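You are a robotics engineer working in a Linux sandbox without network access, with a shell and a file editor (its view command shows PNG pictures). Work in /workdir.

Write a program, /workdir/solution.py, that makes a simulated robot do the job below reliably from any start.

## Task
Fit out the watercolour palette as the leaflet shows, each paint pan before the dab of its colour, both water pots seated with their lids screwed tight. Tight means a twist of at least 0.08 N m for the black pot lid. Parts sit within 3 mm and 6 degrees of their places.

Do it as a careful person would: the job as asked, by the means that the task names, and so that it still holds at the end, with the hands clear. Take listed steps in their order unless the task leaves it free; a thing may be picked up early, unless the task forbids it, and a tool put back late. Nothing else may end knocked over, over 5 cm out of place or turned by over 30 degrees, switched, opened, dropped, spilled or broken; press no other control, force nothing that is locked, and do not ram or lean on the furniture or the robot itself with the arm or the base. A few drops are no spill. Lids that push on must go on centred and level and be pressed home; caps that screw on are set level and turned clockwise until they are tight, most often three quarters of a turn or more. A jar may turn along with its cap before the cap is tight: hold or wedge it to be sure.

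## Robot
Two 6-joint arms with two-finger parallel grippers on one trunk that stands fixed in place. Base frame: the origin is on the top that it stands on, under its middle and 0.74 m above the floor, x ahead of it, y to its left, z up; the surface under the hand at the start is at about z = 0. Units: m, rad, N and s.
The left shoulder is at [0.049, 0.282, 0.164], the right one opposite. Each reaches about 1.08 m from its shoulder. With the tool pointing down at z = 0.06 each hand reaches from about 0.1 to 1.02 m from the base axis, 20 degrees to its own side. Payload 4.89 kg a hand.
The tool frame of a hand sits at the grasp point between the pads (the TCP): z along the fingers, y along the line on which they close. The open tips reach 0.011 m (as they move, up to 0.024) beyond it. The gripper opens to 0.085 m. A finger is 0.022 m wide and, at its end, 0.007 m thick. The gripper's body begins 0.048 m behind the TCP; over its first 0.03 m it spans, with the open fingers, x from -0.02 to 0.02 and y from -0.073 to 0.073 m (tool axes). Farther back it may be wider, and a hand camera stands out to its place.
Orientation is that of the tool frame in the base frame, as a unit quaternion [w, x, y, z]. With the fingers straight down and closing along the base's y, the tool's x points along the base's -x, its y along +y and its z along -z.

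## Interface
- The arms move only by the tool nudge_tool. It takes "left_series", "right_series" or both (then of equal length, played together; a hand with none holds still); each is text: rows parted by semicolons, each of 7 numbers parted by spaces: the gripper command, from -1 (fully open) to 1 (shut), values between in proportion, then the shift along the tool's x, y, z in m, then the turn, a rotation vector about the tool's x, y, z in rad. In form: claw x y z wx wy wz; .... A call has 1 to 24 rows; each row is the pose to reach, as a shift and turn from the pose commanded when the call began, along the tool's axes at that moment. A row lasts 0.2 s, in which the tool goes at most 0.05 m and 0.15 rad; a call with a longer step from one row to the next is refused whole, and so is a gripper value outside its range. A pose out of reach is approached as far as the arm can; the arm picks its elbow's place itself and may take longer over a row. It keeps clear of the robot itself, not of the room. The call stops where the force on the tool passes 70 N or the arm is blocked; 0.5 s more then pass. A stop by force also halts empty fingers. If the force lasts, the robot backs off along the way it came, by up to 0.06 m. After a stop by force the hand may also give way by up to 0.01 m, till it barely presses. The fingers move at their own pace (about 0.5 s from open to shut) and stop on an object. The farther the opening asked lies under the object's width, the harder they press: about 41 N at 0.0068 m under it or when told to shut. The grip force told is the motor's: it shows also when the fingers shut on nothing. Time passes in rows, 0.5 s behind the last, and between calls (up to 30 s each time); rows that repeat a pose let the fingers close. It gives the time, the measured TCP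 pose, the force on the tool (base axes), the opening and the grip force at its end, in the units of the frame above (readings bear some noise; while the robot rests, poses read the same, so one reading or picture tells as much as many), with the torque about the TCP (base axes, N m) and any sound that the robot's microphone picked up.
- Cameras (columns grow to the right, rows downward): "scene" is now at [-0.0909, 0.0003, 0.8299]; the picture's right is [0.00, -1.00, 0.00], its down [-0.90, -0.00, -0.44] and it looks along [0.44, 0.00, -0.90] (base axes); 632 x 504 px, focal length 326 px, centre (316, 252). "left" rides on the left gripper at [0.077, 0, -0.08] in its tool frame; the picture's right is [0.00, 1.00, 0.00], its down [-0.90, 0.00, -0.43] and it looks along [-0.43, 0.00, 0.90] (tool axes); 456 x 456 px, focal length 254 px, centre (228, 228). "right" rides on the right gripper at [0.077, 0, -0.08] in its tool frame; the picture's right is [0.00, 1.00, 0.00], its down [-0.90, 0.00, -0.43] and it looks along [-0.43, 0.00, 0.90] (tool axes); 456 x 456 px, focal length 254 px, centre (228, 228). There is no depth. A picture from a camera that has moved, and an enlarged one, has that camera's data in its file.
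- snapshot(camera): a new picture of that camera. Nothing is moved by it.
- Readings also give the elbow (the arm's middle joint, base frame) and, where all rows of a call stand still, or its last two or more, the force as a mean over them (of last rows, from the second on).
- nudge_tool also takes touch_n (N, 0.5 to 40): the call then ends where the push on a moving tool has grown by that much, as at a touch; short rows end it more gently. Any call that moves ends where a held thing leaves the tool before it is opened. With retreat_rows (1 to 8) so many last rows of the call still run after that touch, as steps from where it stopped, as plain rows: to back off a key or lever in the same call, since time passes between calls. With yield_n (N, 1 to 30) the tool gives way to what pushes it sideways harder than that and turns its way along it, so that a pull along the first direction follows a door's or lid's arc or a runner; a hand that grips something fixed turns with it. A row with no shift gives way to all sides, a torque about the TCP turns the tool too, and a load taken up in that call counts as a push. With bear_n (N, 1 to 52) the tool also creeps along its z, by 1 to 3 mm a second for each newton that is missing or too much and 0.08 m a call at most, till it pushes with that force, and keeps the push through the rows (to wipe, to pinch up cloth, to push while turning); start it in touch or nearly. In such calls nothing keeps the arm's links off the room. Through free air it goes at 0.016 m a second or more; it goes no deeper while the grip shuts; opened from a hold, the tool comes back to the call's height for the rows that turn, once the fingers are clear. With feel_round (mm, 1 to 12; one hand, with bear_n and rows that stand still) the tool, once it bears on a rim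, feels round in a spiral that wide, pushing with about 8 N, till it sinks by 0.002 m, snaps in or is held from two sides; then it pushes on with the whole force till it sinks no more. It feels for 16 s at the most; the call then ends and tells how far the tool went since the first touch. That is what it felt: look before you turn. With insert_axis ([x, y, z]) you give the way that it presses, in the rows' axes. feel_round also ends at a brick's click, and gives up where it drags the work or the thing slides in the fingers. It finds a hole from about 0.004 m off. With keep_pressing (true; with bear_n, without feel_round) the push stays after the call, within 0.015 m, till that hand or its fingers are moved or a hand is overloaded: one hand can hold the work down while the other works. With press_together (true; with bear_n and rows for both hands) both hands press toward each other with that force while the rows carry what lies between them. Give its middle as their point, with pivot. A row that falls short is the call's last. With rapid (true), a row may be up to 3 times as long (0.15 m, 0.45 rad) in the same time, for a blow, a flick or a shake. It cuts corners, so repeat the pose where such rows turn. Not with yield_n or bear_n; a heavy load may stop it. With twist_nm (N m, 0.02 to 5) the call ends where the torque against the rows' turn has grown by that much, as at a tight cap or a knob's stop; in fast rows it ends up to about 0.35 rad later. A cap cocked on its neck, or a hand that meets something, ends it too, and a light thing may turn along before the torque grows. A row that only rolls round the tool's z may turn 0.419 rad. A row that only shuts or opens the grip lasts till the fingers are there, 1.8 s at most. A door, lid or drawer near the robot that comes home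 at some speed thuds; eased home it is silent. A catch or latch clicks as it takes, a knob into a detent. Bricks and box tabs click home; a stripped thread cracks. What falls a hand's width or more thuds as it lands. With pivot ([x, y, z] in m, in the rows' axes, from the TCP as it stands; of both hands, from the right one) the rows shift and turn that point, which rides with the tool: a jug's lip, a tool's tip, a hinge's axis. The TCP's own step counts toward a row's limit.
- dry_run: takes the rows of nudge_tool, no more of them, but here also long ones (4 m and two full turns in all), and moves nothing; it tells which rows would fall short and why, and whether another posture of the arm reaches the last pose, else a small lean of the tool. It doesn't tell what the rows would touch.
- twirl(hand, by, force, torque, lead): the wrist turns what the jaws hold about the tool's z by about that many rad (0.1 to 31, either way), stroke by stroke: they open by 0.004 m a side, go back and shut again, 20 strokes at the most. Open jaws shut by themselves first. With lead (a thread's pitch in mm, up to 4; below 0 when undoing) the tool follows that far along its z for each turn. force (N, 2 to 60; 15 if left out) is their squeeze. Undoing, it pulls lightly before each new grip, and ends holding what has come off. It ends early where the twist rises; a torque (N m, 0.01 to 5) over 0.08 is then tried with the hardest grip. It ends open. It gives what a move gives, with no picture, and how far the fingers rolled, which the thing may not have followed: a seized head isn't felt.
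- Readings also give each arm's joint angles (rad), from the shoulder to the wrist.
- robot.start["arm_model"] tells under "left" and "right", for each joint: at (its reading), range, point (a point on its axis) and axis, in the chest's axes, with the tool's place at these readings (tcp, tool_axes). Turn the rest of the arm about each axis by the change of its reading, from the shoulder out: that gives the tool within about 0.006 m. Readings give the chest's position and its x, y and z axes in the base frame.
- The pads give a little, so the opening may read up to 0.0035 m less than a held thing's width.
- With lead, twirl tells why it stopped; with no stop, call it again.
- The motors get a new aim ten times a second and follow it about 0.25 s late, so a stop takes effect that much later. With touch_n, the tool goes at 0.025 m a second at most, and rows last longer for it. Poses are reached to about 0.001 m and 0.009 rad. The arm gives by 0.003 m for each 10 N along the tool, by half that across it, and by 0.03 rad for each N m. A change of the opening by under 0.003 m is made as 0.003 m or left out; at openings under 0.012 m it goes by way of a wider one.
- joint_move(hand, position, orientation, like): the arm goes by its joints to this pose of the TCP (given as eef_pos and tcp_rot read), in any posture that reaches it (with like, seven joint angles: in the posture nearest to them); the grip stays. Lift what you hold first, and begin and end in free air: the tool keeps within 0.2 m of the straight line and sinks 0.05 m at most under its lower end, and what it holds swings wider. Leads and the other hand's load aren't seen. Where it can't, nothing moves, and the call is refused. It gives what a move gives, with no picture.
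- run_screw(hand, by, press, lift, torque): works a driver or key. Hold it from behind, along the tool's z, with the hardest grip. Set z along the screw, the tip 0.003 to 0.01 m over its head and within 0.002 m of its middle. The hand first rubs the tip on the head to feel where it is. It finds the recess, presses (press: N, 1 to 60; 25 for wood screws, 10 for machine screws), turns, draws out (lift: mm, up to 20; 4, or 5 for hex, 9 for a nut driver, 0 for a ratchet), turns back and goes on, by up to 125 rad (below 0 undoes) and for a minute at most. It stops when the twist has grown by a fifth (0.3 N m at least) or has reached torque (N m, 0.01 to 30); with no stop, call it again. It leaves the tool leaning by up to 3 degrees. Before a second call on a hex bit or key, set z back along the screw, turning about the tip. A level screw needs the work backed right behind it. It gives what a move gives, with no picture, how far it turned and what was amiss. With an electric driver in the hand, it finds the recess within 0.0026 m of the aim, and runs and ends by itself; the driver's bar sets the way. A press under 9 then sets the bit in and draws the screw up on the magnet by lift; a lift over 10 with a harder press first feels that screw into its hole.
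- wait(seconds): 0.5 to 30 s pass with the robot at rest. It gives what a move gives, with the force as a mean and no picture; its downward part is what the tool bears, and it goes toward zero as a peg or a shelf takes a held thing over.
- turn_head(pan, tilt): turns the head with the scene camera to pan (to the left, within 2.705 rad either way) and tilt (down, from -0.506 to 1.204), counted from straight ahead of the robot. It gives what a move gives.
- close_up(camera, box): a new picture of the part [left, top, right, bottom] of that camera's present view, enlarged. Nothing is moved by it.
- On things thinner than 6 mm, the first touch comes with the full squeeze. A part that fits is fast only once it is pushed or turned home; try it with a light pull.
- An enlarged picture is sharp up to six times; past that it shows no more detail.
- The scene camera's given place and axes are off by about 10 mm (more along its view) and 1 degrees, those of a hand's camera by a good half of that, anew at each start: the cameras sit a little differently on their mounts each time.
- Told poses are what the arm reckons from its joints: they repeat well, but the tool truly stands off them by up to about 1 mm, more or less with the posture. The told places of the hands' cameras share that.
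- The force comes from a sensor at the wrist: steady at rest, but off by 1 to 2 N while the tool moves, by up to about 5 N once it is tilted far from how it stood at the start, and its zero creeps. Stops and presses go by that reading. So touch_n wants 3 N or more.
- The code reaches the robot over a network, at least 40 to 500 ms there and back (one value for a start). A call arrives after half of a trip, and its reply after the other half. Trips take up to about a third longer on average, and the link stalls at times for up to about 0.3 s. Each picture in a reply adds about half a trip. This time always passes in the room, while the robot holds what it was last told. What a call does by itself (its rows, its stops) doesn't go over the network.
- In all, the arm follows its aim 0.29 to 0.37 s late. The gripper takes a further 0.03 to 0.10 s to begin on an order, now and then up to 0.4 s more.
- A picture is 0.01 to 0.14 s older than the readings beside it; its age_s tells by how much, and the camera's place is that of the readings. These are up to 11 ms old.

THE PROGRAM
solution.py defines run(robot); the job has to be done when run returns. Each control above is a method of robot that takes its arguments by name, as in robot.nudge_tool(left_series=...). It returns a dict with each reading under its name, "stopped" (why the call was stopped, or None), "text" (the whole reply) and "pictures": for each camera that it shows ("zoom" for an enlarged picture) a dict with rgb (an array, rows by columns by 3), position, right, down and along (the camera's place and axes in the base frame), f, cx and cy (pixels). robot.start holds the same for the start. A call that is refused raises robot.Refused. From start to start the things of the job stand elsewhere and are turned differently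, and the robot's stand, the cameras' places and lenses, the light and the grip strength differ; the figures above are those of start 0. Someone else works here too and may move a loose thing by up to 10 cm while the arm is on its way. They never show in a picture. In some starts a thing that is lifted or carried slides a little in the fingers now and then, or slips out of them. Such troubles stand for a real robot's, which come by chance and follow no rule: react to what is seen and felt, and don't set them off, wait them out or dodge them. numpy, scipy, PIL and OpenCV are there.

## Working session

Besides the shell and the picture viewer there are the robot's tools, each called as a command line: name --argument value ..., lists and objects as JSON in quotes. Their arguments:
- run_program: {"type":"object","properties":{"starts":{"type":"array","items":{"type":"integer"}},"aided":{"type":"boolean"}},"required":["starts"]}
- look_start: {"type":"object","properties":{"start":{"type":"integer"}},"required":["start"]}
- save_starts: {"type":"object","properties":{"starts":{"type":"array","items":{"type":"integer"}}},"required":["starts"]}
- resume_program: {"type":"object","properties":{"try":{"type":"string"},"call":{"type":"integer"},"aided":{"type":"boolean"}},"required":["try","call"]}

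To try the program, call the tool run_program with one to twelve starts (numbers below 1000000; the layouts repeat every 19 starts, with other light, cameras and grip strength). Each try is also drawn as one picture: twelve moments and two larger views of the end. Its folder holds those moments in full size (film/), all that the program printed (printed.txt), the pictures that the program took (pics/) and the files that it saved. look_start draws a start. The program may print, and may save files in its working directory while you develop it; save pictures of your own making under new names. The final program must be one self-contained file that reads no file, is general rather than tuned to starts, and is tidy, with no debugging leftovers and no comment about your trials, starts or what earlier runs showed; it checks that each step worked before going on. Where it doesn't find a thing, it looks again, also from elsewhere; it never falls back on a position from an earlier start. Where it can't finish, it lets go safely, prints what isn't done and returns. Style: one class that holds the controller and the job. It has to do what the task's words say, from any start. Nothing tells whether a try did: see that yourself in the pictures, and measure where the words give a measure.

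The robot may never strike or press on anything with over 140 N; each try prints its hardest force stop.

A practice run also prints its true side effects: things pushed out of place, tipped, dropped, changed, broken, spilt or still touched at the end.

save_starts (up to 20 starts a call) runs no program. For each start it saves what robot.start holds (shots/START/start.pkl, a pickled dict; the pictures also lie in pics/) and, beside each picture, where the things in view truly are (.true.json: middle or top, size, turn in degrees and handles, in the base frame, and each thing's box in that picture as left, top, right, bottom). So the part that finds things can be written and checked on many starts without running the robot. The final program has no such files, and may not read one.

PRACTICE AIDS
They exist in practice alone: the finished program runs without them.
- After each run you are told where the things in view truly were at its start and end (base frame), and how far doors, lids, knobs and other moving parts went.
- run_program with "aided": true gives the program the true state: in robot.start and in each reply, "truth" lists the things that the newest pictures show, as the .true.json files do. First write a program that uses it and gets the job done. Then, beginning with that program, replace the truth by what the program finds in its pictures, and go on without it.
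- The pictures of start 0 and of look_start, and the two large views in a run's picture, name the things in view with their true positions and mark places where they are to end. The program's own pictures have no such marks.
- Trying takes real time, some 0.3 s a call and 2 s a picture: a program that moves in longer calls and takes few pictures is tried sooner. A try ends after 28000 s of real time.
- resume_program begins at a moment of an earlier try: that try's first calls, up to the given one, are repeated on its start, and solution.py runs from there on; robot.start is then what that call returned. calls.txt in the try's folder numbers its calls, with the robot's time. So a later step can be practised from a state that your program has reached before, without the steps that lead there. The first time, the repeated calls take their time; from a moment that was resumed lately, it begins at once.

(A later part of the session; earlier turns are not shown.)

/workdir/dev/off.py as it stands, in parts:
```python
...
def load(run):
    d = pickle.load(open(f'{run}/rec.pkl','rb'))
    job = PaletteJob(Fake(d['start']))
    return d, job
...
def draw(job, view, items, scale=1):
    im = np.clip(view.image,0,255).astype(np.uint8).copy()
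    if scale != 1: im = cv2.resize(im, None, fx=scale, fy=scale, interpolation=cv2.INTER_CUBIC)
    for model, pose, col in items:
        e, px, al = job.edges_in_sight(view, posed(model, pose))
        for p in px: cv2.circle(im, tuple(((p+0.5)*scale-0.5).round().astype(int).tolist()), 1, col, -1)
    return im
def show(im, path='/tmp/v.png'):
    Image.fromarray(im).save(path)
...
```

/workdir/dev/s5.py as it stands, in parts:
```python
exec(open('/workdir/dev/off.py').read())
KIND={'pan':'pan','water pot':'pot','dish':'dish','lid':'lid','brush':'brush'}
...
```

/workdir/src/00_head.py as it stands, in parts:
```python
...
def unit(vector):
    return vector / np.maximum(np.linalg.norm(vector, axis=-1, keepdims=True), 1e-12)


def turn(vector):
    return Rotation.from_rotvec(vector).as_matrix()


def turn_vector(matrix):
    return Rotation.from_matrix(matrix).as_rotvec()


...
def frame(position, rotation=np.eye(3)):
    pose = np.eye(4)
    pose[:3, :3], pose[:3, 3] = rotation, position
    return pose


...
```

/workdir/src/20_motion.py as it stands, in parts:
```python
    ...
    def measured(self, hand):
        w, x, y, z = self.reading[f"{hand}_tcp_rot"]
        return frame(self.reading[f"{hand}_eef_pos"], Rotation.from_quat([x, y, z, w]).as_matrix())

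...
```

run_program --starts '[4,0]'

```text
start 4: the program ran to its end; ended at 311 s after 242 calls; force stops 0; side effects: none; picture: runs/011_start4/film.png
truly, at the start (base frame, m): studio palette middle [0.326, -0.018, 0.018], turned -89.0 degrees; yellow paint pan middle [0.311, 0.194, 0.017], turned -81.0 degrees; orange paint pan middle [0.48, 0.382, 0.017], turned 134.0 degrees; red paint pan middle [0.214, 0.175, 0.017], turned 32.0 degrees; pink paint pan middle [0.379, 0.318, 0.017], turned -105.0 degrees; purple paint pan middle [0.298, 0.423, 0.017], turned -94.0 degrees; blue paint pan middle [0.449, 0.284, 0.017], turned 91.0 degrees; teal paint pan middle [0.315, 0.317, 0.017], turned 168.0 degrees; green paint pan middle [0.433, 0.166, 0.017], turned 81.0 degrees; beige paint pan middle [0.381, 0.268, 0.017], turned 106.0 degrees; brown paint pan middle [0.426, 0.356, 0.017], turned -18.0 degrees; grey paint pan middle [0.194, 0.377, 0.013], turned -142.0 degrees; black paint pan middle [0.37, 0.168, 0.017], turned -70.0 degrees; square water pot middle [0.294, -0.226, 0.028], turned -132.0 degrees; white mixing dish middle [0.505, -0.42, 0.018], turned 147.0 degrees; square water pot middle [0.488, -0.314, 0.028], turned -76.0 degrees
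truly, at the end (base frame, m): studio palette middle [0.326, -0.018, 0.018], turned -89.0 degrees; yellow paint pan middle [0.396, 0.112, 0.023], turned -89.0 degrees; orange paint pan middle [0.397, 0.079, 0.023], turned 91.0 degrees; red paint pan middle [0.214, 0.175, 0.017], turned 32.0 degrees; pink paint pan middle [0.379, 0.318, 0.017], turned -104.0 degrees; purple paint pan middle [0.298, 0.423, 0.017], turned -94.0 degrees; blue paint pan middle [0.449, 0.284, 0.017], turned 91.0 degrees; teal paint pan middle [0.315, 0.317, 0.017], turned 168.0 degrees; green paint pan middle [0.433, 0.166, 0.017], turned 81.0 degrees; beige paint pan middle [0.381, 0.268, 0.017], turned 106.0 degrees; brown paint pan middle [0.426, 0.356, 0.017], turned -18.0 degrees; black paint pan middle [0.37, 0.168, 0.017], turned -70.0 degrees; square water pot middle [0.295, -0.226, 0.028], turned -132.0 degrees; white mixing dish middle [0.255, -0.063, 0.024], turned -143.0 degrees; square water pot middle [0.402, -0.129, 0.03], turned -89.0 degrees; white mixing dish middle [0.357, -0.38, 0.018], turned -124.0 degrees
-3.2 -0.8  4.5]
DBG press [ 0.058 -0.218  1.659] [-5.8 -1.1  9.9]
DBG eased [ 0.958 -0.018  3.659] [-0.2  0.2  0.1]
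DBG pulled [ 0.758 -0.018  5.459] [-0.2 -0.1  0.2]
DBG 244 #186 again ev 0.32 ag 0.85 d [1.204 0.35  1.674] r [ 0.031 -0.063 -0.365] tint None
DBG plan paint pan 1 ('left', np.float64(0.93), True, np.float64(0.032), array([0.   , 0.   , 0.023]), array([ 0.,  0., -1.])) 0.0
DBG 252 #192 again ev 0.37 ag 0.96 d [ 0.309 -0.806 -0.93 ] r [-0.008  0.006 -0.001] tint [0.99  0.828 0.069]
DBG 255 #194 down None [-0.161 -1.947  1.459] F [0.8, 0.2, -0.1]
DBG 257 #195 shut w 0.032 28.4 F [0.8, 0.1, 0.4] [-0.161 -1.947  1.559]
DBG 262 #200 held ag [0.455 0.928 0.927] d [ 2.283 -0.309  3.381] r [-0.002  0.     0.003]
DBG 262 #201 palette ag 0.69 d [ 0.316 -0.153  0.158] r [-0.     0.    -0.001]
DBG touch pan stopped in row 8 (left hand): the force on the tool changed by as much as was asked; the commanded pose now lies on the row's line, as far along as the tool got [ 0.178 -0.815  0.853] [0.  1.2 0.4]
DBG press [ 0.378 -1.115  1.053] [-0.1  2.7  4.2]
DBG press [ 0.278 -1.015 -1.547] [-0.1  3.4  0.7]
DBG press [ 0.278 -0.915 -2.747] [0.3 3.6 1.3]
DBG eased [ 0.378 -1.515  1.453] [-0.2  1.  -0.2]
DBG pulled [ 0.278 -1.515  3.653] [ 0.  -0.4 -0.7]
DBG 277 #213 again ev 0.31 ag 0.87 d [-0.425  0.208 -0.68 ] r [0.01  0.001 0.003] tint [0.981 0.829 0.079]
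DBG plan paint pan 2 ('left', np.float64(0.92), True, np.float64(0.032), array([0.   , 0.   , 0.023]), array([ 0.,  0., -1.])) 0.0
DBG 281 #217 again ev 0.37 ag 0.96 d [ 0.941 -0.202 -1.373] r [ 0.004  0.001 -0.006] tint [0.939 0.463 0.125]
DBG 284 #219 down None [-0.189 -1.175  0.203] F [0.9, 0.3, -0.2]
DBG 286 #220 shut w 0.0324 29.0 F [1.1, 0.0, -0.3] [-0.189 -1.175  0.203]
DBG 291 #225 held ag [0.923 0.918 0.924] d [ 1.074 -0.267  0.575] r [ 0.005 -0.001 -0.007]
DBG 291 #226 palette ag 0.73 d [ 0.39  -0.305 -0.134] r [ 0.001  0.    -0.   ]
DBG touch pan stopped in row 7 (left hand): the force on the tool changed by as much as was asked; the commanded pose now lies on the row's line, as far along as the tool got [ 0.649 -0.048  2.431] [ 0.1  0.3 -0.2]
DBG press [ 0.249 -0.148  1.431] [-1.3  0.4  2. ]
DBG press [ 0.649  0.052 -1.069] [-0.1  0.   0.2]
DBG press [ 0.249 -0.048 -1.369] [-0.5  0.5  3.2]
DBG eased [ 0.349 -0.048  1.931] [ 0.   0.1 -0.3]
DBG pulled [ 0.149 -0.148  3.931] [ 0.1  0.1 -0.4]
DBG 306 #238 again ev 0.32 ag 0.89 d [ 0.231 -0.178 -0.427] r [ 0.009 -0.001  0.   ] tint [1.    0.502 0.136]

start 0: the program ran to its end; ended at 344 s after 237 calls; force stops 0; side effects: none; picture: runs/011_start0/film.png
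truly, at the start (base frame, m): studio palette middle [0.296, -0.021, 0.018], turned -174.0 degrees; yellow paint pan middle [0.353, 0.374, 0.017], turned -118.0 degrees; orange paint pan middle [0.455, 0.185, 0.017], turned 30.0 degrees; red paint pan middle [0.281, 0.209, 0.017], turned 8.0 degrees; pink paint pan middle [0.425, 0.276, 0.017], turned 28.0 degrees; purple paint pan middle [0.246, 0.387, 0.017], turned -178.0 degrees; blue paint pan middle [0.331, 0.221, 0.017], turned 43.0 degrees; teal paint pan middle [0.391, 0.204, 0.017], turned -132.0 degrees; green paint pan middle [0.194, 0.221, 0.017], turned -22.0 degrees; beige paint pan middle [0.513, 0.404, 0.011], turned 23.0 degrees; brown paint pan middle [0.357, 0.424, 0.017], turned -111.0 degrees; grey paint pan middle [0.199, 0.316, 0.017], turned -105.0 degrees; square water pot middle [0.474, -0.238, 0.028], turned -103.0 degrees; white mixing dish middle [0.49, -0.45, 0.018], turned -117.0 degrees; square water pot middle [0.473, -0.311, 0.028], turned 56.0 degrees; white mixing dish middle [0.365, -0.453, 0.018], turned -170.0 degrees
truly, at the end (base frame, m): studio palette middle [0.297, -0.021, 0.018], turned -174.0 degrees; yellow paint pan middle [0.431, -0.08, 0.023], turned -174.0 degrees; orange paint pan middle [0.398, -0.084, 0.023], turned 5.0 degrees; red paint pan middle [0.281, 0.209, 0.017], turned 8.0 degrees; pink paint pan middle [0.425, 0.276, 0.017], turned 28.0 degrees; purple paint pan middle [0.246, 0.387, 0.017], turned -178.0 degrees; blue paint pan middle [0.331, 0.221, 0.017], turned 43.0 degrees; teal paint pan middle [0.391, 0.204, 0.017], turned -132.0 degrees; green paint pan middle [0.194, 0.221, 0.017], turned -22.0 degrees; beige paint pan middle [0.513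, 0.404, 0.011], turned 23.0 degrees; brown paint pan middle [0.357, 0.424, 0.017], turned -111.0 degrees; square water pot middle [0.474, -0.238, 0.028], turned -103.0 degrees; white mixing dish middle [0.246, 0.046, 0.024], turned -70.0 degrees; square water pot middle [0.192, -0.106, 0.03], turned 94.0 degrees; white mixing dish middle [0.365, -0.453, 0.018], turned -170.0 degrees; red watercolour brush middle [0.359, 0.037, 0.034], turned -174.0 degrees
0.457] [ 0.  -0.3  0.6]
DBG press [ 0.101 -0.051  0.357] [-0.1 -0.8  5.1]
DBG eased [-0.099 -0.151  2.657] [-0.1 -0.3 -0.3]
DBG pulled [-0.199  0.049  4.457] [ 0.2 -0.1 -0.2]
DBG 271 #181 again ev 0.34 ag 0.87 d [0.224 0.104 0.046] r [-0.002  0.006  0.001] tint None
DBG plan paint pan 1 ('left', np.float64(0.91), True, np.float64(0.032), array([0.   , 0.   , 0.023]), array([ 0.,  0., -1.])) 0.0
DBG 279 #187 again ev 0.36 ag 0.94 d [ 0.462  1.276 -0.947] r [0.    0.005 0.001] tint [1.199 1.04  0.261]
DBG 283 #189 down None [-0.239 -0.924 -0.277] F [0.1, 0.5, 0.2]
DBG 284 #190 shut w 0.0319 40.9 F [0.0, 0.5, 0.3] [-0.239 -0.924 -0.177]
DBG 291 #195 held ag [0.85  0.847 0.569] d [-0.98  -0.339 -0.398] r [-0.006 -0.008  0.001]
DBG 291 #196 palette ag 0.90 d [0.44  0.337 0.335] r [-0.002  0.001  0.001]
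DBG touch pan stopped in row 8 (left hand): the force on the tool changed by as much as was asked; the commanded pose now lies on the row's line, as far along as the tool got [ 0.393 -0.623  1.631] [ 0.   0.7 -0.5]
DBG press [ 0.793 -0.623  0.531] [-0.1  0.1  0.1]
DBG press [ 0.693 -0.623 -0.369] [ 0.  -0.2  0.2]
DBG press [ 0.693 -0.923 -1.269] [-0.7  0.2  3.4]
DBG eased [ 0.493 -0.623  2.031] [0.1 0.1 0. ]
DBG pulled [ 0.593 -0.723  4.031] [ 0.2 -0.3 -0.2]
DBG 307 #208 again ev 0.32 ag 0.89 d [-0.188 -0.057 -0.596] r [ 0.     0.011 -0.002] tint [1.041 0.885 0.181]
DBG plan paint pan 2 ('left', np.float64(0.91), True, np.float64(0.032), array([0.   , 0.   , 0.023]), array([ 0.,  0., -1.])) 0.0
DBG 311 #212 again ev 0.37 ag 0.95 d [ 0.713  0.502 -0.729] r [-0.009  0.006 -0.002] tint [0.994 0.503 0.16 ]
DBG 315 #214 down None [ 0.579 -0.46   0.102] F [-0.5, 0.2, -0.3]
DBG 316 #215 shut w 0.0319 40.4 F [-0.5, 0.3, 0.0] [ 0.579 -0.46   0.202]
DBG 322 #220 held ag [0.858 0.864 0.762] d [-0.088 -0.3    0.521] r [-0.005 -0.017  0.001]
DBG 322 #221 palette ag 0.88 d [ 0.411  0.531 -0.01 ] r [-0.002  0.001  0.001]
DBG touch pan stopped in row 8 (left hand): the force on the tool changed by as much as was asked; the commanded pose now lies on the row's line, as far along as the tool got [ 0.622 -0.669 -0.518] [0.8 0.  1.1]
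DBG press [ 0.722 -0.669 -0.618] [0.3 0.3 2.8]
DBG press [ 0.922 -0.869 -0.718] [-0.6  1.   7.2]
DBG press [ 0.922 -0.969 -0.718] [-1.4  1.2  9.9]
DBG eased [ 0.922 -0.869 -0.518] [0.2 0.5 1. ]
DBG pulled [ 1.022 -0.869  1.482] [ 0.4  0.5 -0.6]
DBG 339 #233 again ev 0.39 ag 0.98 d [ 0.129 -0.156 -0.453] r [-0.001  0.002 -0.01 ] tint [0.993 0.504 0.192]
```

```bash
cd /workdir; grep -v 'paint pan' runs/011_start4/printed.txt | head -52 | cut -c1-620 | sed 's/the force on the tool changed.*got//'; echo; grep -A14 'plan lid' runs/011_start0/printed.txt | cut -c1-700| sed 's/the force on the tool changed.*got//'
cat >> dev/off.py <<'EOF'
def dbg_views(run):
    d, job = load(run); out=[]
    for v in d['dbg']:
        v = dict(v); im = cv2.imdecode(v.pop('rgb'), 1).astype(np.float32); cl = cv2.imdecode(v.pop('clear'), 0).astype(np.float32)
        out.append(SimpleNamespace(**v, image=im, clear=cl, fields={}))
    for k in ('mats','palette','leaflet','correction'): setattr(job, k, d.get(k))
    return d, job, out
def sheet(ims, cols, size=456):
    ims=[cv2.resize(im,(size,size),interpolation=cv2.INTER_AREA) for im in ims]
    while len(ims)%cols: ims.append(ims[0]*0)
    show(np.vstack([np.hstack(ims[i:i+cols]) for i in range(0,len(ims),cols)]))
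EOF
cat > dev/v.py <<'EOF'
# usage: v.py run cols size [call numbers or tags]
exec(open('/workdir/dev/off.py').read())
d, job, vs = dbg_views(sys.argv[1]); sel=sys.argv[4:]
ims=[]
for v in vs:
    if not sel or str(v.call) in sel or v.tag in sel:
        im = draw(job, v, [(job.models[k][::2], p, (0,255,0)) for k,p in v.items or []])
        im[(v.clear<0.5)&((np.indices(v.clear.shape).sum(0)%8)==0)] = (255,0,255)
        cv2.putText(im, f'{v.call} {v.tag}', (5,20), 0, 0.7, (255,255,0), 2); ims.append(im)
sheet(ims, int(sys.argv[2]), int(sys.argv[3]))
EOF
python dev/v.py runs/011_start4 4 400
```

```text
DBG found 20 77.4
DBG plan water pot 1 ('right', np.float64(0.98), True, np.float64(0.036), array([0.   , 0.   , 0.015]), array([ 0.,  0., -1.])) 0.0
DBG 84 #89 again ev 0.31 ag 0.85 d [ 0.949 -0.015  0.342] r [ 0.004 -0.007 -0.   ] tint None
DBG 88 #91 down None [-0.245  0.171 -0.077] F [-0.4, 0.0, 0.2]
DBG 89 #92 shut w 0.036 28.7 F [-0.2, -0.1, 0.6] [-0.245  0.071 -0.077]
DBG 95 #97 held ag [0.666 0.664 0.7  ] d [ 0.171  0.127 -1.041] r [-0.004 -0.009  0.002]
DBG 95 #98 palette ag 0.87 d [1.015 0.175 0.023] r [ 0.001 -0.    -0.002]
DBG touch pot stopped in row 8 (right hand):  [-0.305 -0.078  0.557] [ 0.3 -0.1  1.1]
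DBG press [-0.205  0.022  0.457] [-0.4  0.   2.8]
DBG press [-0.005  0.022  0.257] [-1.5 -0.6  8.2]
DBG press [0.095 0.122 0.257] [-2.9 -0.9 11.3]
DBG eased [0.195 0.022 0.557] [-0.3 -0.5  1.4]
DBG pulled [0.295 0.122 2.657] [-0.3 -0.2  0. ]
DBG 110 #110 again ev 0.33 ag 0.88 d [ 0.354  0.417 -0.584] r [ 0.001 -0.009  0.005] tint None
DBG plan lid of water pot 1 ('right', np.float64(0.52), True, np.float64(0.037), array([0.  , 0.  , 0.02]), array([ 0.,  0., -1.])) 0.1
DBG 113 #114 again ev 0.32 ag 0.91 d [-0.179 -0.093  1.019] r [-0.016 -0.025 -0.263] tint None
DBG 117 #116 down None [0.439 0.019 0.047] F [-0.5, -0.1, -0.2]
DBG 118 #117 shut w 0.0372 28.4 F [-0.6, -0.2, 0.3] [0.439 0.019 0.047]
DBG 123 #122 held ag [0.844 0.739 0.832] d [-0.044  0.078  0.701] r [0.001 0.044 0.   ]
DBG 123 #123 palette ag 0.72 d [ 0.924  0.103 -0.094] r [ 0.002 -0.    -0.002]
DBG touch lid stopped in row 11 (right hand):  [0.267 0.413 4.992] [-0.5  0.2  1.3]
DBG twirl t: 143.7
left_eef_pos: [0.48, 0.3696, 0.3405]
left_tcp_rot: [-0.001, -0.001, 1.0, -0.002]
left_force: [0.6, -0.3, -0.2]
left_mean force: [0.68, -0.29, -0.12]
left_ft_torque: [0.05, 0.1, -0.01]
left_gripper_width: 0.0852
left_grip_force: 0.1
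left_joint angles: [-0.206, -0.215, 0.0, 1.777, 1.559, 1.567, -0.202]
left_elbow: [-0.0269, 0.3951, 0.5788]
right_eef_pos: [0.4008, -0.1303, 0.0703]
right_tcp_ | None [-0.833 -0.587  5.892] [('left_mean force', [0.68, -0.29, -0.12]), ('right_mean force', [-0.31, -0.44, -0.06]), ('stops so far', 1), ('fingers rolled', 3.002), ('strokes', 3)]
DBG twirl t: 160.7
left_eef_pos: [0.48, 0.3696, 0.3405]
left_tcp_rot: [-0.001, -0.001, 1.0, -0.002]
left_force: [0.5, -0.2, -0.1]
left_mean force: [0.48, -0.27, -0.13]
left_ft_torque: [0.04, 0.08, -0.01]
left_gripper_width: 0.0852
left_grip_force: 0.1
left_joint angles: [-0.206, -0.215, 0.0, 1.777, 1.56, 1.567, -0.202]
left_elbow: [-0.0269, 0.3951, 0.5788]
right_eef_pos: [0.3999, -0.1308, 0.0702]
right_tcp_ | None [-1.733 -1.087  5.792] [('left_mean force', [0.48, -0.27, -0.13]), ('right_mean force', [-0.16, -0.16, 0.09]), ('stops so far', 1), ('fingers rolled', 3.002), ('strokes', 3)]
DBG twirl t: 177.4
left_eef_pos: [0.48, 0.3696, 0.3405]
left_tcp_rot: [-0.001, -0.001, 1.0, -0.002]
left_force: [0.6, -0.4, 0.0]
left_mean force: [0.59, -0.35, -0.13]
left_ft_torque: [0.07, 0.09, -0.01]
left_gripper_width: 0.0852

DBG plan lid of water pot 1 ('right', np.float64(0.52), True, np.float64(0.037), array([0.  , 0.  , 0.02]), array([ 0.,  0., -1.])) 0.1
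DBG 124 #113 again ev 0.31 ag 0.90 d [-0.382  0.401  0.997] r [ 0.005 -0.023  0.432] tint None
DBG 128 #115 down None [-0.074 -0.308  0.233] F [-0.2, 0.6, 0.7]
DBG 130 #116 shut w 0.0371 41.0 F [0.4, 0.8, 0.6] [-0.174 -0.408  0.233]
DBG 135 #121 held ag [0.832 0.748 0.829] d [-0.113 -0.67   0.636] r [ 0.004  0.011 -0.   ]
DBG 135 #122 palette ag 0.82 d [ 1.271 -0.261 -1.653] r [-0.006  0.001  0.002]
DBG touch lid stopped in row 10 (right hand):  [0.    0.133 6.252] [-0.1  0.7  1.1]
DBG twirl t: 156.4
left_eef_pos: [0.4797, 0.3697, 0.34]
left_tcp_rot: [0.0, -0.001, 1.0, -0.002]
left_force: [-0.5, 0.0, -0.1]
left_mean force: [-0.28, 0.11, -0.28]
left_ft_torque: [-0.03, -0.05, -0.02]
left_gripper_width: 0.0853
left_grip_force: 0.1
```

View /tmp/v.png

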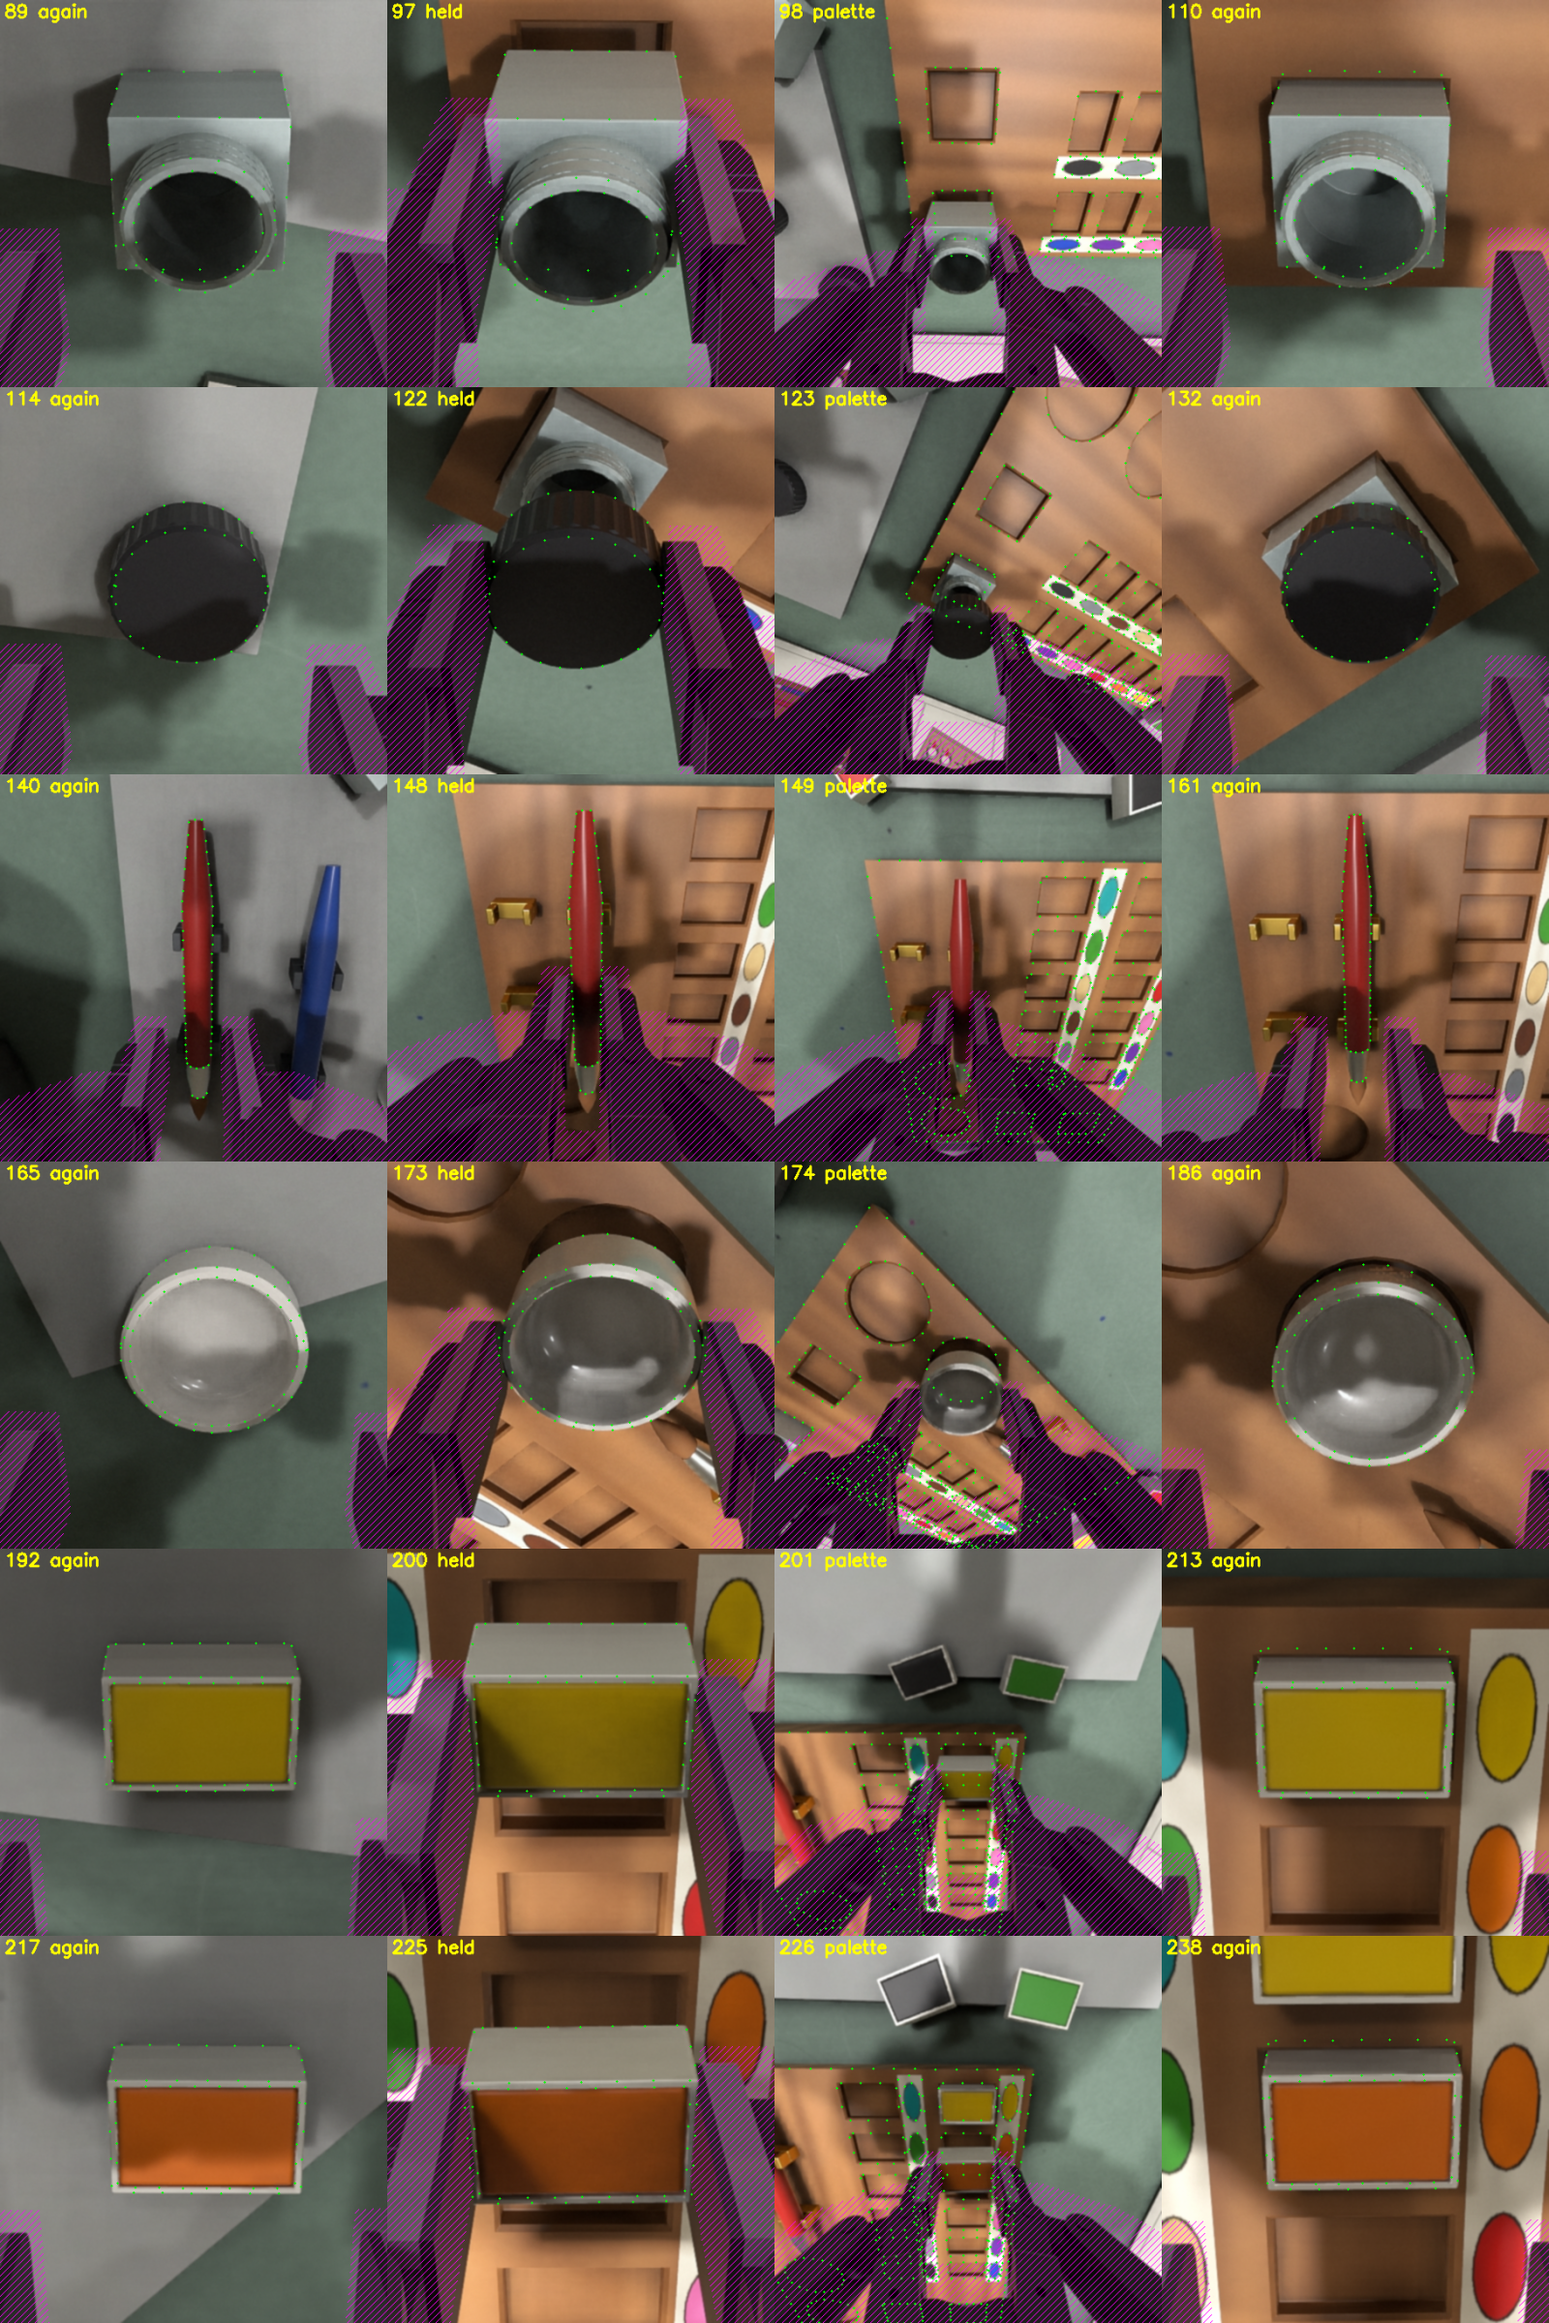

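```bash
cd /workdir; cat > dev/k1.py <<'EOF'
exec(open('/workdir/dev/off.py').read())
d, job = load(sys.argv[1]); hand=sys.argv[2]; lo,hi=int(sys.argv[3]),int(sys.argv[4])
cmd = job.measured(hand)
for i,(n,k,r) in enumerate(d['log']):
    if n=='nudge_tool' and hand+'_series' in k:
        rows=np.array([[float(x) for x in row.split()] for row in k[hand+'_series'].split(';')])
        job.reading.update(r); before=cmd
        cmd = cmd@frame(rows[-1,1:4], turn(rows[-1,4:]))
        m=job.measured(hand)
        if r['stopped']:
            u=unit((cmd-before)[:3,3]); cmd=frame(before[:3,3]+u*(u@(m-before)[:3,3]), cmd[:3,:3])
        if lo<=i<=hi: print(i+1, len(rows), 'T' if 'touch_n' in k else ' ', 'S' if r['stopped'] else ' ', ((cmd-before)[:3,3]*1000).round(1), 'err', ((m-cmd)[:3,3]*1000).round(1), (turn_vector(m[:3,:3]@cmd[:3,:3].T)*1000).round(0), r[hand+'_force'])
    elif n=='wait' and lo<=i<=hi:
        job.reading.update(r); m=job.measured(hand); print(i+1,'wait', ((m-cmd)[:3,3]*1000).round(1), (turn_vector(m[:3,:3]@cmd[:3,:3].T)*1000).round(0))
EOF
python dev/k1.py runs/011_start4 left 186 240; python - <<'EOF'
import pickle
d=pickle.load(open('/workdir/runs/011_start4/rec.pkl','rb'))
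for n,k,r in d['log']:
    if n=='twirl': print([l for l in r['text'].split('\n') if not l.startswith(('left','chest','head'))])
EOF
grep 'DBG twirl\|^right_tcp_ |' runs/011_start0/printed.txt | cut -c1-250;  grep -A9 'plan red\|plan mix' runs/011_start[04]/printed.txt | cut -c28-150 | sed 's/stopped in row.*//'
```

```text
190 12     [-170.  -176.7 -252.5] err [-0.2 -1.5  1.4] [-5.  3.  0.] [1.1, 0.1, -0.1]
191 wait [-0.  -1.5  1.6] [-5.  3.  3.]
193 2     [  0.6  -0.6 -18.9] err [-0.4 -2.1  2. ] [-5.  6.  4.] [1.0, 0.0, 0.0]
194 7 T   [  0.2   0.  -30. ] err [-0.2 -2.   1.5] [-4.  5.  4.] [0.8, 0.2, -0.1]
195 2     [0. 0. 0.] err [-0.2 -2.   1.6] [-4.  5.  4.] [0.8, 0.1, 0.4]
196 3     [ 0.  0. 25.] err [-0.6 -2.2  1.5] [-4.  5.  4.] [0.9, -0.1, -0.7]
198 9     [ 84.6 -81.8   1.8] err [ 0.1 -1.1  1.9] [-3. -0.  8.] [0.7, 0.2, -0.1]
199 wait [ 0.1 -1.1  2. ] [-3. -0.  8.]
202 2     [ 0.8 -2.5  3.5] err [ 0.4 -1.8  1.8] [-2. -2.  5.] [0.9, 0.2, -0.2]
203 8 T S [ -0.   -0.  -19.1] err [ 0.2 -0.8 -0. ] [ 0. -2.  3.] [0.9, 1.4, 0.2]
204 3     [-0.  -0.  -1.5] err [ 0.4 -1.1  1.7] [-1. -1.  3.] [0.8, 2.9, 4.0]
205 3     [-0.  -0.  -1.5] err [ 0.3 -1.   0.6] [ 5. -1.  3.] [0.8, 3.6, 0.5]
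206 3     [-0.  -0.  -1.5] err [ 0.3 -0.9  0.9] [ 5. -1.  3.] [1.2, 3.8, 1.1]
207 3     [0.  0.  4.5] err [ 0.4 -1.5  0.6] [ 0. -2.  3.] [0.7, 1.2, -0.4]
208 3     [0. 0. 2.] err [ 0.3 -1.5  0.8] [-1. -4.  5.] [0.9, -0.2, -0.9]
209 3     [-0. -0. -2.] err [ 0.3 -1.8  0.5] [-1. -4.  5.] [1.1, 0.0, -0.4]
210 2     [0. 0. 0.] err [ 0.3 -1.8  0.5] [-1. -4.  5.] [1.3, -0.2, -0.1]
211 5     [ 0.1  0.  48. ] err [-0.  -1.6  0.8] [-1. -4.  5.] [1.0, 0.1, -0.7]
212 wait [-0.  -1.6  0.8] [-1. -4.  5.]
215 9     [ 83.9 274.4 -10.6] err [-0.9 -1.5  0.6] [-1. -2.  4.] [0.7, 0.0, -0.2]
216 wait [-1.  -1.5  0.6] [-1. -2.  2.]
218 2     [  0.8  -0.5 -19.4] err [-0.8 -1.3  0.5] [ 3. -1. -1.] [0.7, 0.0, 0.3]
219 8 T   [ -0.3  -0.3 -30. ] err [-0.7 -1.8  0.5] [ 3. -1. -1.] [0.9, 0.3, -0.2]
220 2     [0. 0. 0.] err [-0.7 -1.8  0.5] [ 3. -1. -1.] [1.1, 0.0, -0.3]
221 3     [ 0.1  0.  25. ] err [-1.  -1.2  0.4] [ 3. -1. -1.] [1.3, 0.1, -0.7]
223 13     [ -84.9 -303.4    2.7] err [ 0.3 -1.7  0.1] [ 2. -1.  7.] [1.1, 0.0, 0.0]
224 wait [ 0.3 -1.6  0.2] [ 2. -1.  7.]
227 2     [ 0.6 -1.5  0.5] err [ 0.6 -1.3  0.7] [-1. -5.  6.] [1.1, 0.2, -0.3]
228 7 T S [ -0.   -0.  -17.6] err [ 0.9 -0.9 -0. ] [-1. -5.  6.] [1.2, 0.5, -0.5]
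229 3     [-0.   0.  -1.5] err [ 0.5 -1.   0.5] [-1. -5.  3.] [-0.2, 0.6, 1.7]
230 3     [-0.   0.  -1.5] err [ 0.9 -0.8 -0.5] [-1. -5.  6.] [1.0, 0.2, -0.1]
231 3     [-0.   0.  -1.5] err [ 0.5 -0.9  0.7] [-1. -2.  3.] [0.6, 0.7, 2.9]
232 3     [0.  0.  4.5] err [ 0.6 -0.9 -0.5] [-1. -5.  6.] [1.1, 0.3, -0.6]
233 3     [ 0. -0.  2.] err [ 0.4 -1.  -0.5] [-1. -5.  6.] [1.2, 0.3, -0.7]
234 3     [-0.  0. -2.] err [ 0.5 -0.9 -0.7] [-1. -5.  6.] [1.7, 0.6, -0.2]
235 2     [0. 0. 0.] err [ 0.5 -0.9 -0.7] [-1. -5.  6.] [1.6, 0.5, -0.5]
236 5     [ 0.2 -0.  48. ] err [-0.  -0.8 -0.3] [-1. -5.  6.] [1.2, -0.1, -0.5]
237 wait [-0.  -0.8 -0.5] [-1. -5.  6.]
240 13     [ 85.8 292.9 243.5] err [-2.3 -0.6 -0. ] [ 3. -3.  6.] [1.0, 0.1, -0.6]
['t: 143.7', 'right_eef_pos: [0.4008, -0.1303, 0.0703]', 'right_tcp_rot: [0.016, 0.184, 0.983, 0.017]', 'right_force: [-0.3, -0.3, 0.0]', 'right_mean force: [-0.31, -0.44, -0.06]', 'right_ft_torque: [0.03, -0.04, -0.02]', 'right_gripper_width: 0.0552', 'right_grip_force: 0.0', 'right_joint angles: [0.394, 0.094, 0.0, 2.271, 2.41, 1.559, 0.764]', 'right_elbow: [0.094, -0.398, 0.5869]', 'stops so far: 1', 'fingers rolled: 3.002', 'strokes: 3']
['t: 160.7', 'right_eef_pos: [0.3999, -0.1308, 0.0702]', 'right_tcp_rot: [0.008, 0.596, 0.802, 0.024]', 'right_force: [-0.5, -0.1, -0.1]', 'right_mean force: [-0.16, -0.16, 0.09]', 'right_ft_torque: [0.0, -0.07, 0.0]', 'right_gripper_width: 0.0556', 'right_grip_force: 0.1', 'right_joint angles: [0.394, 0.093, 0.0, 2.274, 2.414, 1.56, 1.672]', 'right_elbow: [0.0929, -0.3989, 0.5869]', 'stops so far: 1', 'fingers rolled: 3.002', 'strokes: 3']
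['t: 177.4', 'right_eef_pos: [0.4003, -0.1312, 0.0716]', 'right_tcp_rot: [-0.002, 0.888, 0.46, 0.021]', 'right_force: [-0.1, 0.3, -0.5]', 'right_mean force: [-0.13, 0.14, -0.46]', 'right_ft_torque: [-0.05, 0.0, -0.02]', 'right_gripper_width: 0.0548', 'right_grip_force: 0.1', 'right_joint angles: [0.394, 0.091, 0.0, 2.269, 2.402, 1.564, 2.58]', 'right_elbow: [0.0929, -0.3989, 0.5869]', 'stops so far: 1', 'fingers rolled: 3.002', 'strokes: 2']
DBG twirl t: 156.4
DBG twirl t: 173.7
DBG twirl t: 197.8
:DBG plan red brush ('right', np.float64(0.05), True, np.float64(0.012), array([0.   , 0.   , 0.018]), array([ 0.,  0., -1.
-DBG 208 #135 again ev 0.43 ag 0.98 d [-0.45   0.582 -0.299] r [-0.007 -0.     0.003] tint None
-DBG 212 #137 down None [-0.415  0.041 -0.611] F [0.0, 0.6, 1.4]
-DBG 213 #138 shut w 0.0116 40.9 F [0.3, 0.3, 1.4] [-0.515  0.041 -0.711]
-DBG 220 #143 held ag [0.857 0.632 0.628] d [-1.16  -0.77   0.114] r [ 0.    -0.004 -0.005]
-DBG 220 #144 palette ag 0.77 d [ 1.221 -0.218  0.063] r [-0.002 -0.001  0.002]
-DBG touch brush 
-DBG press [ 0.202  0.122 -1.506] [ 0.3 -0.2  3.1]
-DBG press [ 0.402  0.222 -1.706] [-0.2 -0.7  7.7]
-DBG press [ 0.502  0.222 -1.806] [-0.8 -1.5 10.3]

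:DBG plan mixing dish 1 ('right', np.float64(0.65), True, np.float64(0.05), array([0.   , 0.   , 0.018]), array([ 0.,  0., 
-DBG 242 #160 again ev 0.25 ag 0.77 d [-0.627  0.219 -0.046] r [0.008 0.004 0.268] tint None
-DBG 246 #162 down None [ 0.407 -0.342  0.005] F [-0.4, 0.5, 0.2]
-DBG 248 #163 shut w 0.0496 40.8 F [0.2, 0.4, 1.5] [ 0.407 -0.242  0.405]
-DBG 255 #168 held ag [0.606 0.606 0.503] d [ 1.002 -0.692 -0.356] r [ 0.01   0.008 -0.   ]
-DBG 255 #169 palette ag 0.81 d [ 1.299 -0.25  -0.328] r [-0.001 -0.     0.002]
-DBG touch dish 
-DBG press [ 0.101 -0.151  1.257] [ 0.1 -0.4 -0.4]
-DBG press [ 0.001 -0.151  0.457] [ 0.  -0.3  0.6]
-DBG press [ 0.101 -0.051  0.357] [-0.1 -0.8  5.1]

:DBG plan red brush ('right', np.float64(0.05), True, np.float64(0.012), array([0.   , 0.   , 0.018]), array([ 0.,  0., -1.
:DBG plan red brush ('right', np.float64(0.14), True, np.float64(0.012), array([0.   , 0.   , 0.015]), array([ 0.,  0., -1.
-DBG 186 #140 again ev 0.44 ag 0.99 d [ 1.087 -0.355 -0.281] r [ 0.011 -0.     0.001] tint None
-DBG 190 #142 down None [ 1.143 -0.09   7.509] F [0.2, -0.5, 0.1]
-DBG 191 #143 shut w 0.012 28.8 F [-0.1, -0.6, 0.2] [ 1.043 -0.09   7.509]
-DBG 197 #148 held ag [0.608 0.888 0.88 ] d [-0.992  0.234  7.379] r [-0.    -0.009 -0.002]
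-DBG 197 #149 palette ag 0.78 d [ 1.131 -0.247  0.055] r [ 0.    -0.001 -0.002]
-DBG touch brush None [0.141 0.107 3.774] [-0.1  0.   0.8]
-DBG press [ 0.041 -0.093  1.874] [ 0.  -0.2  0.7]
-DBG press [0.241 0.107 0.974] [-3.   0.   1.1]
-DBG press [ 0.141  0.307 -0.326] [-0.6 -0.2  2.9]

:DBG plan mixing dish 1 ('right', np.float64(0.65), True, np.float64(0.05), array([0.   , 0.   , 0.018]), array([ 0.,  0., 
-DBG 218 #165 again ev 0.28 ag 0.80 d [0.829 0.529 0.8  ] r [ 0.005  0.006 -0.133] tint None
-DBG 221 #167 down None [ 1.128 -0.064  8.297] F [0.4, -0.3, 0.1]
-DBG 223 #168 shut w 0.0496 28.9 F [0.3, -0.5, 0.3] [ 1.128 -0.064  8.397]
-DBG 229 #173 held ag [0.161 0.668 0.668] d [1.254 0.046 7.987] r [0.006 0.015 0.   ]
-DBG 229 #174 palette ag 0.80 d [ 0.883 -0.1   -0.496] r [-0.001  0.    -0.004]
-DBG touch dish None [0.958 0.082 3.859] [-0.3  0.   0.4]
-DBG press [0.858 0.082 3.059] [-1.5 -0.4  3.4]
-DBG press [ 0.258 -0.218  2.059] [-3.2 -0.8  4.5]
-DBG press [ 0.058 -0.218  1.659] [-5.8 -1.1  9.9]
```

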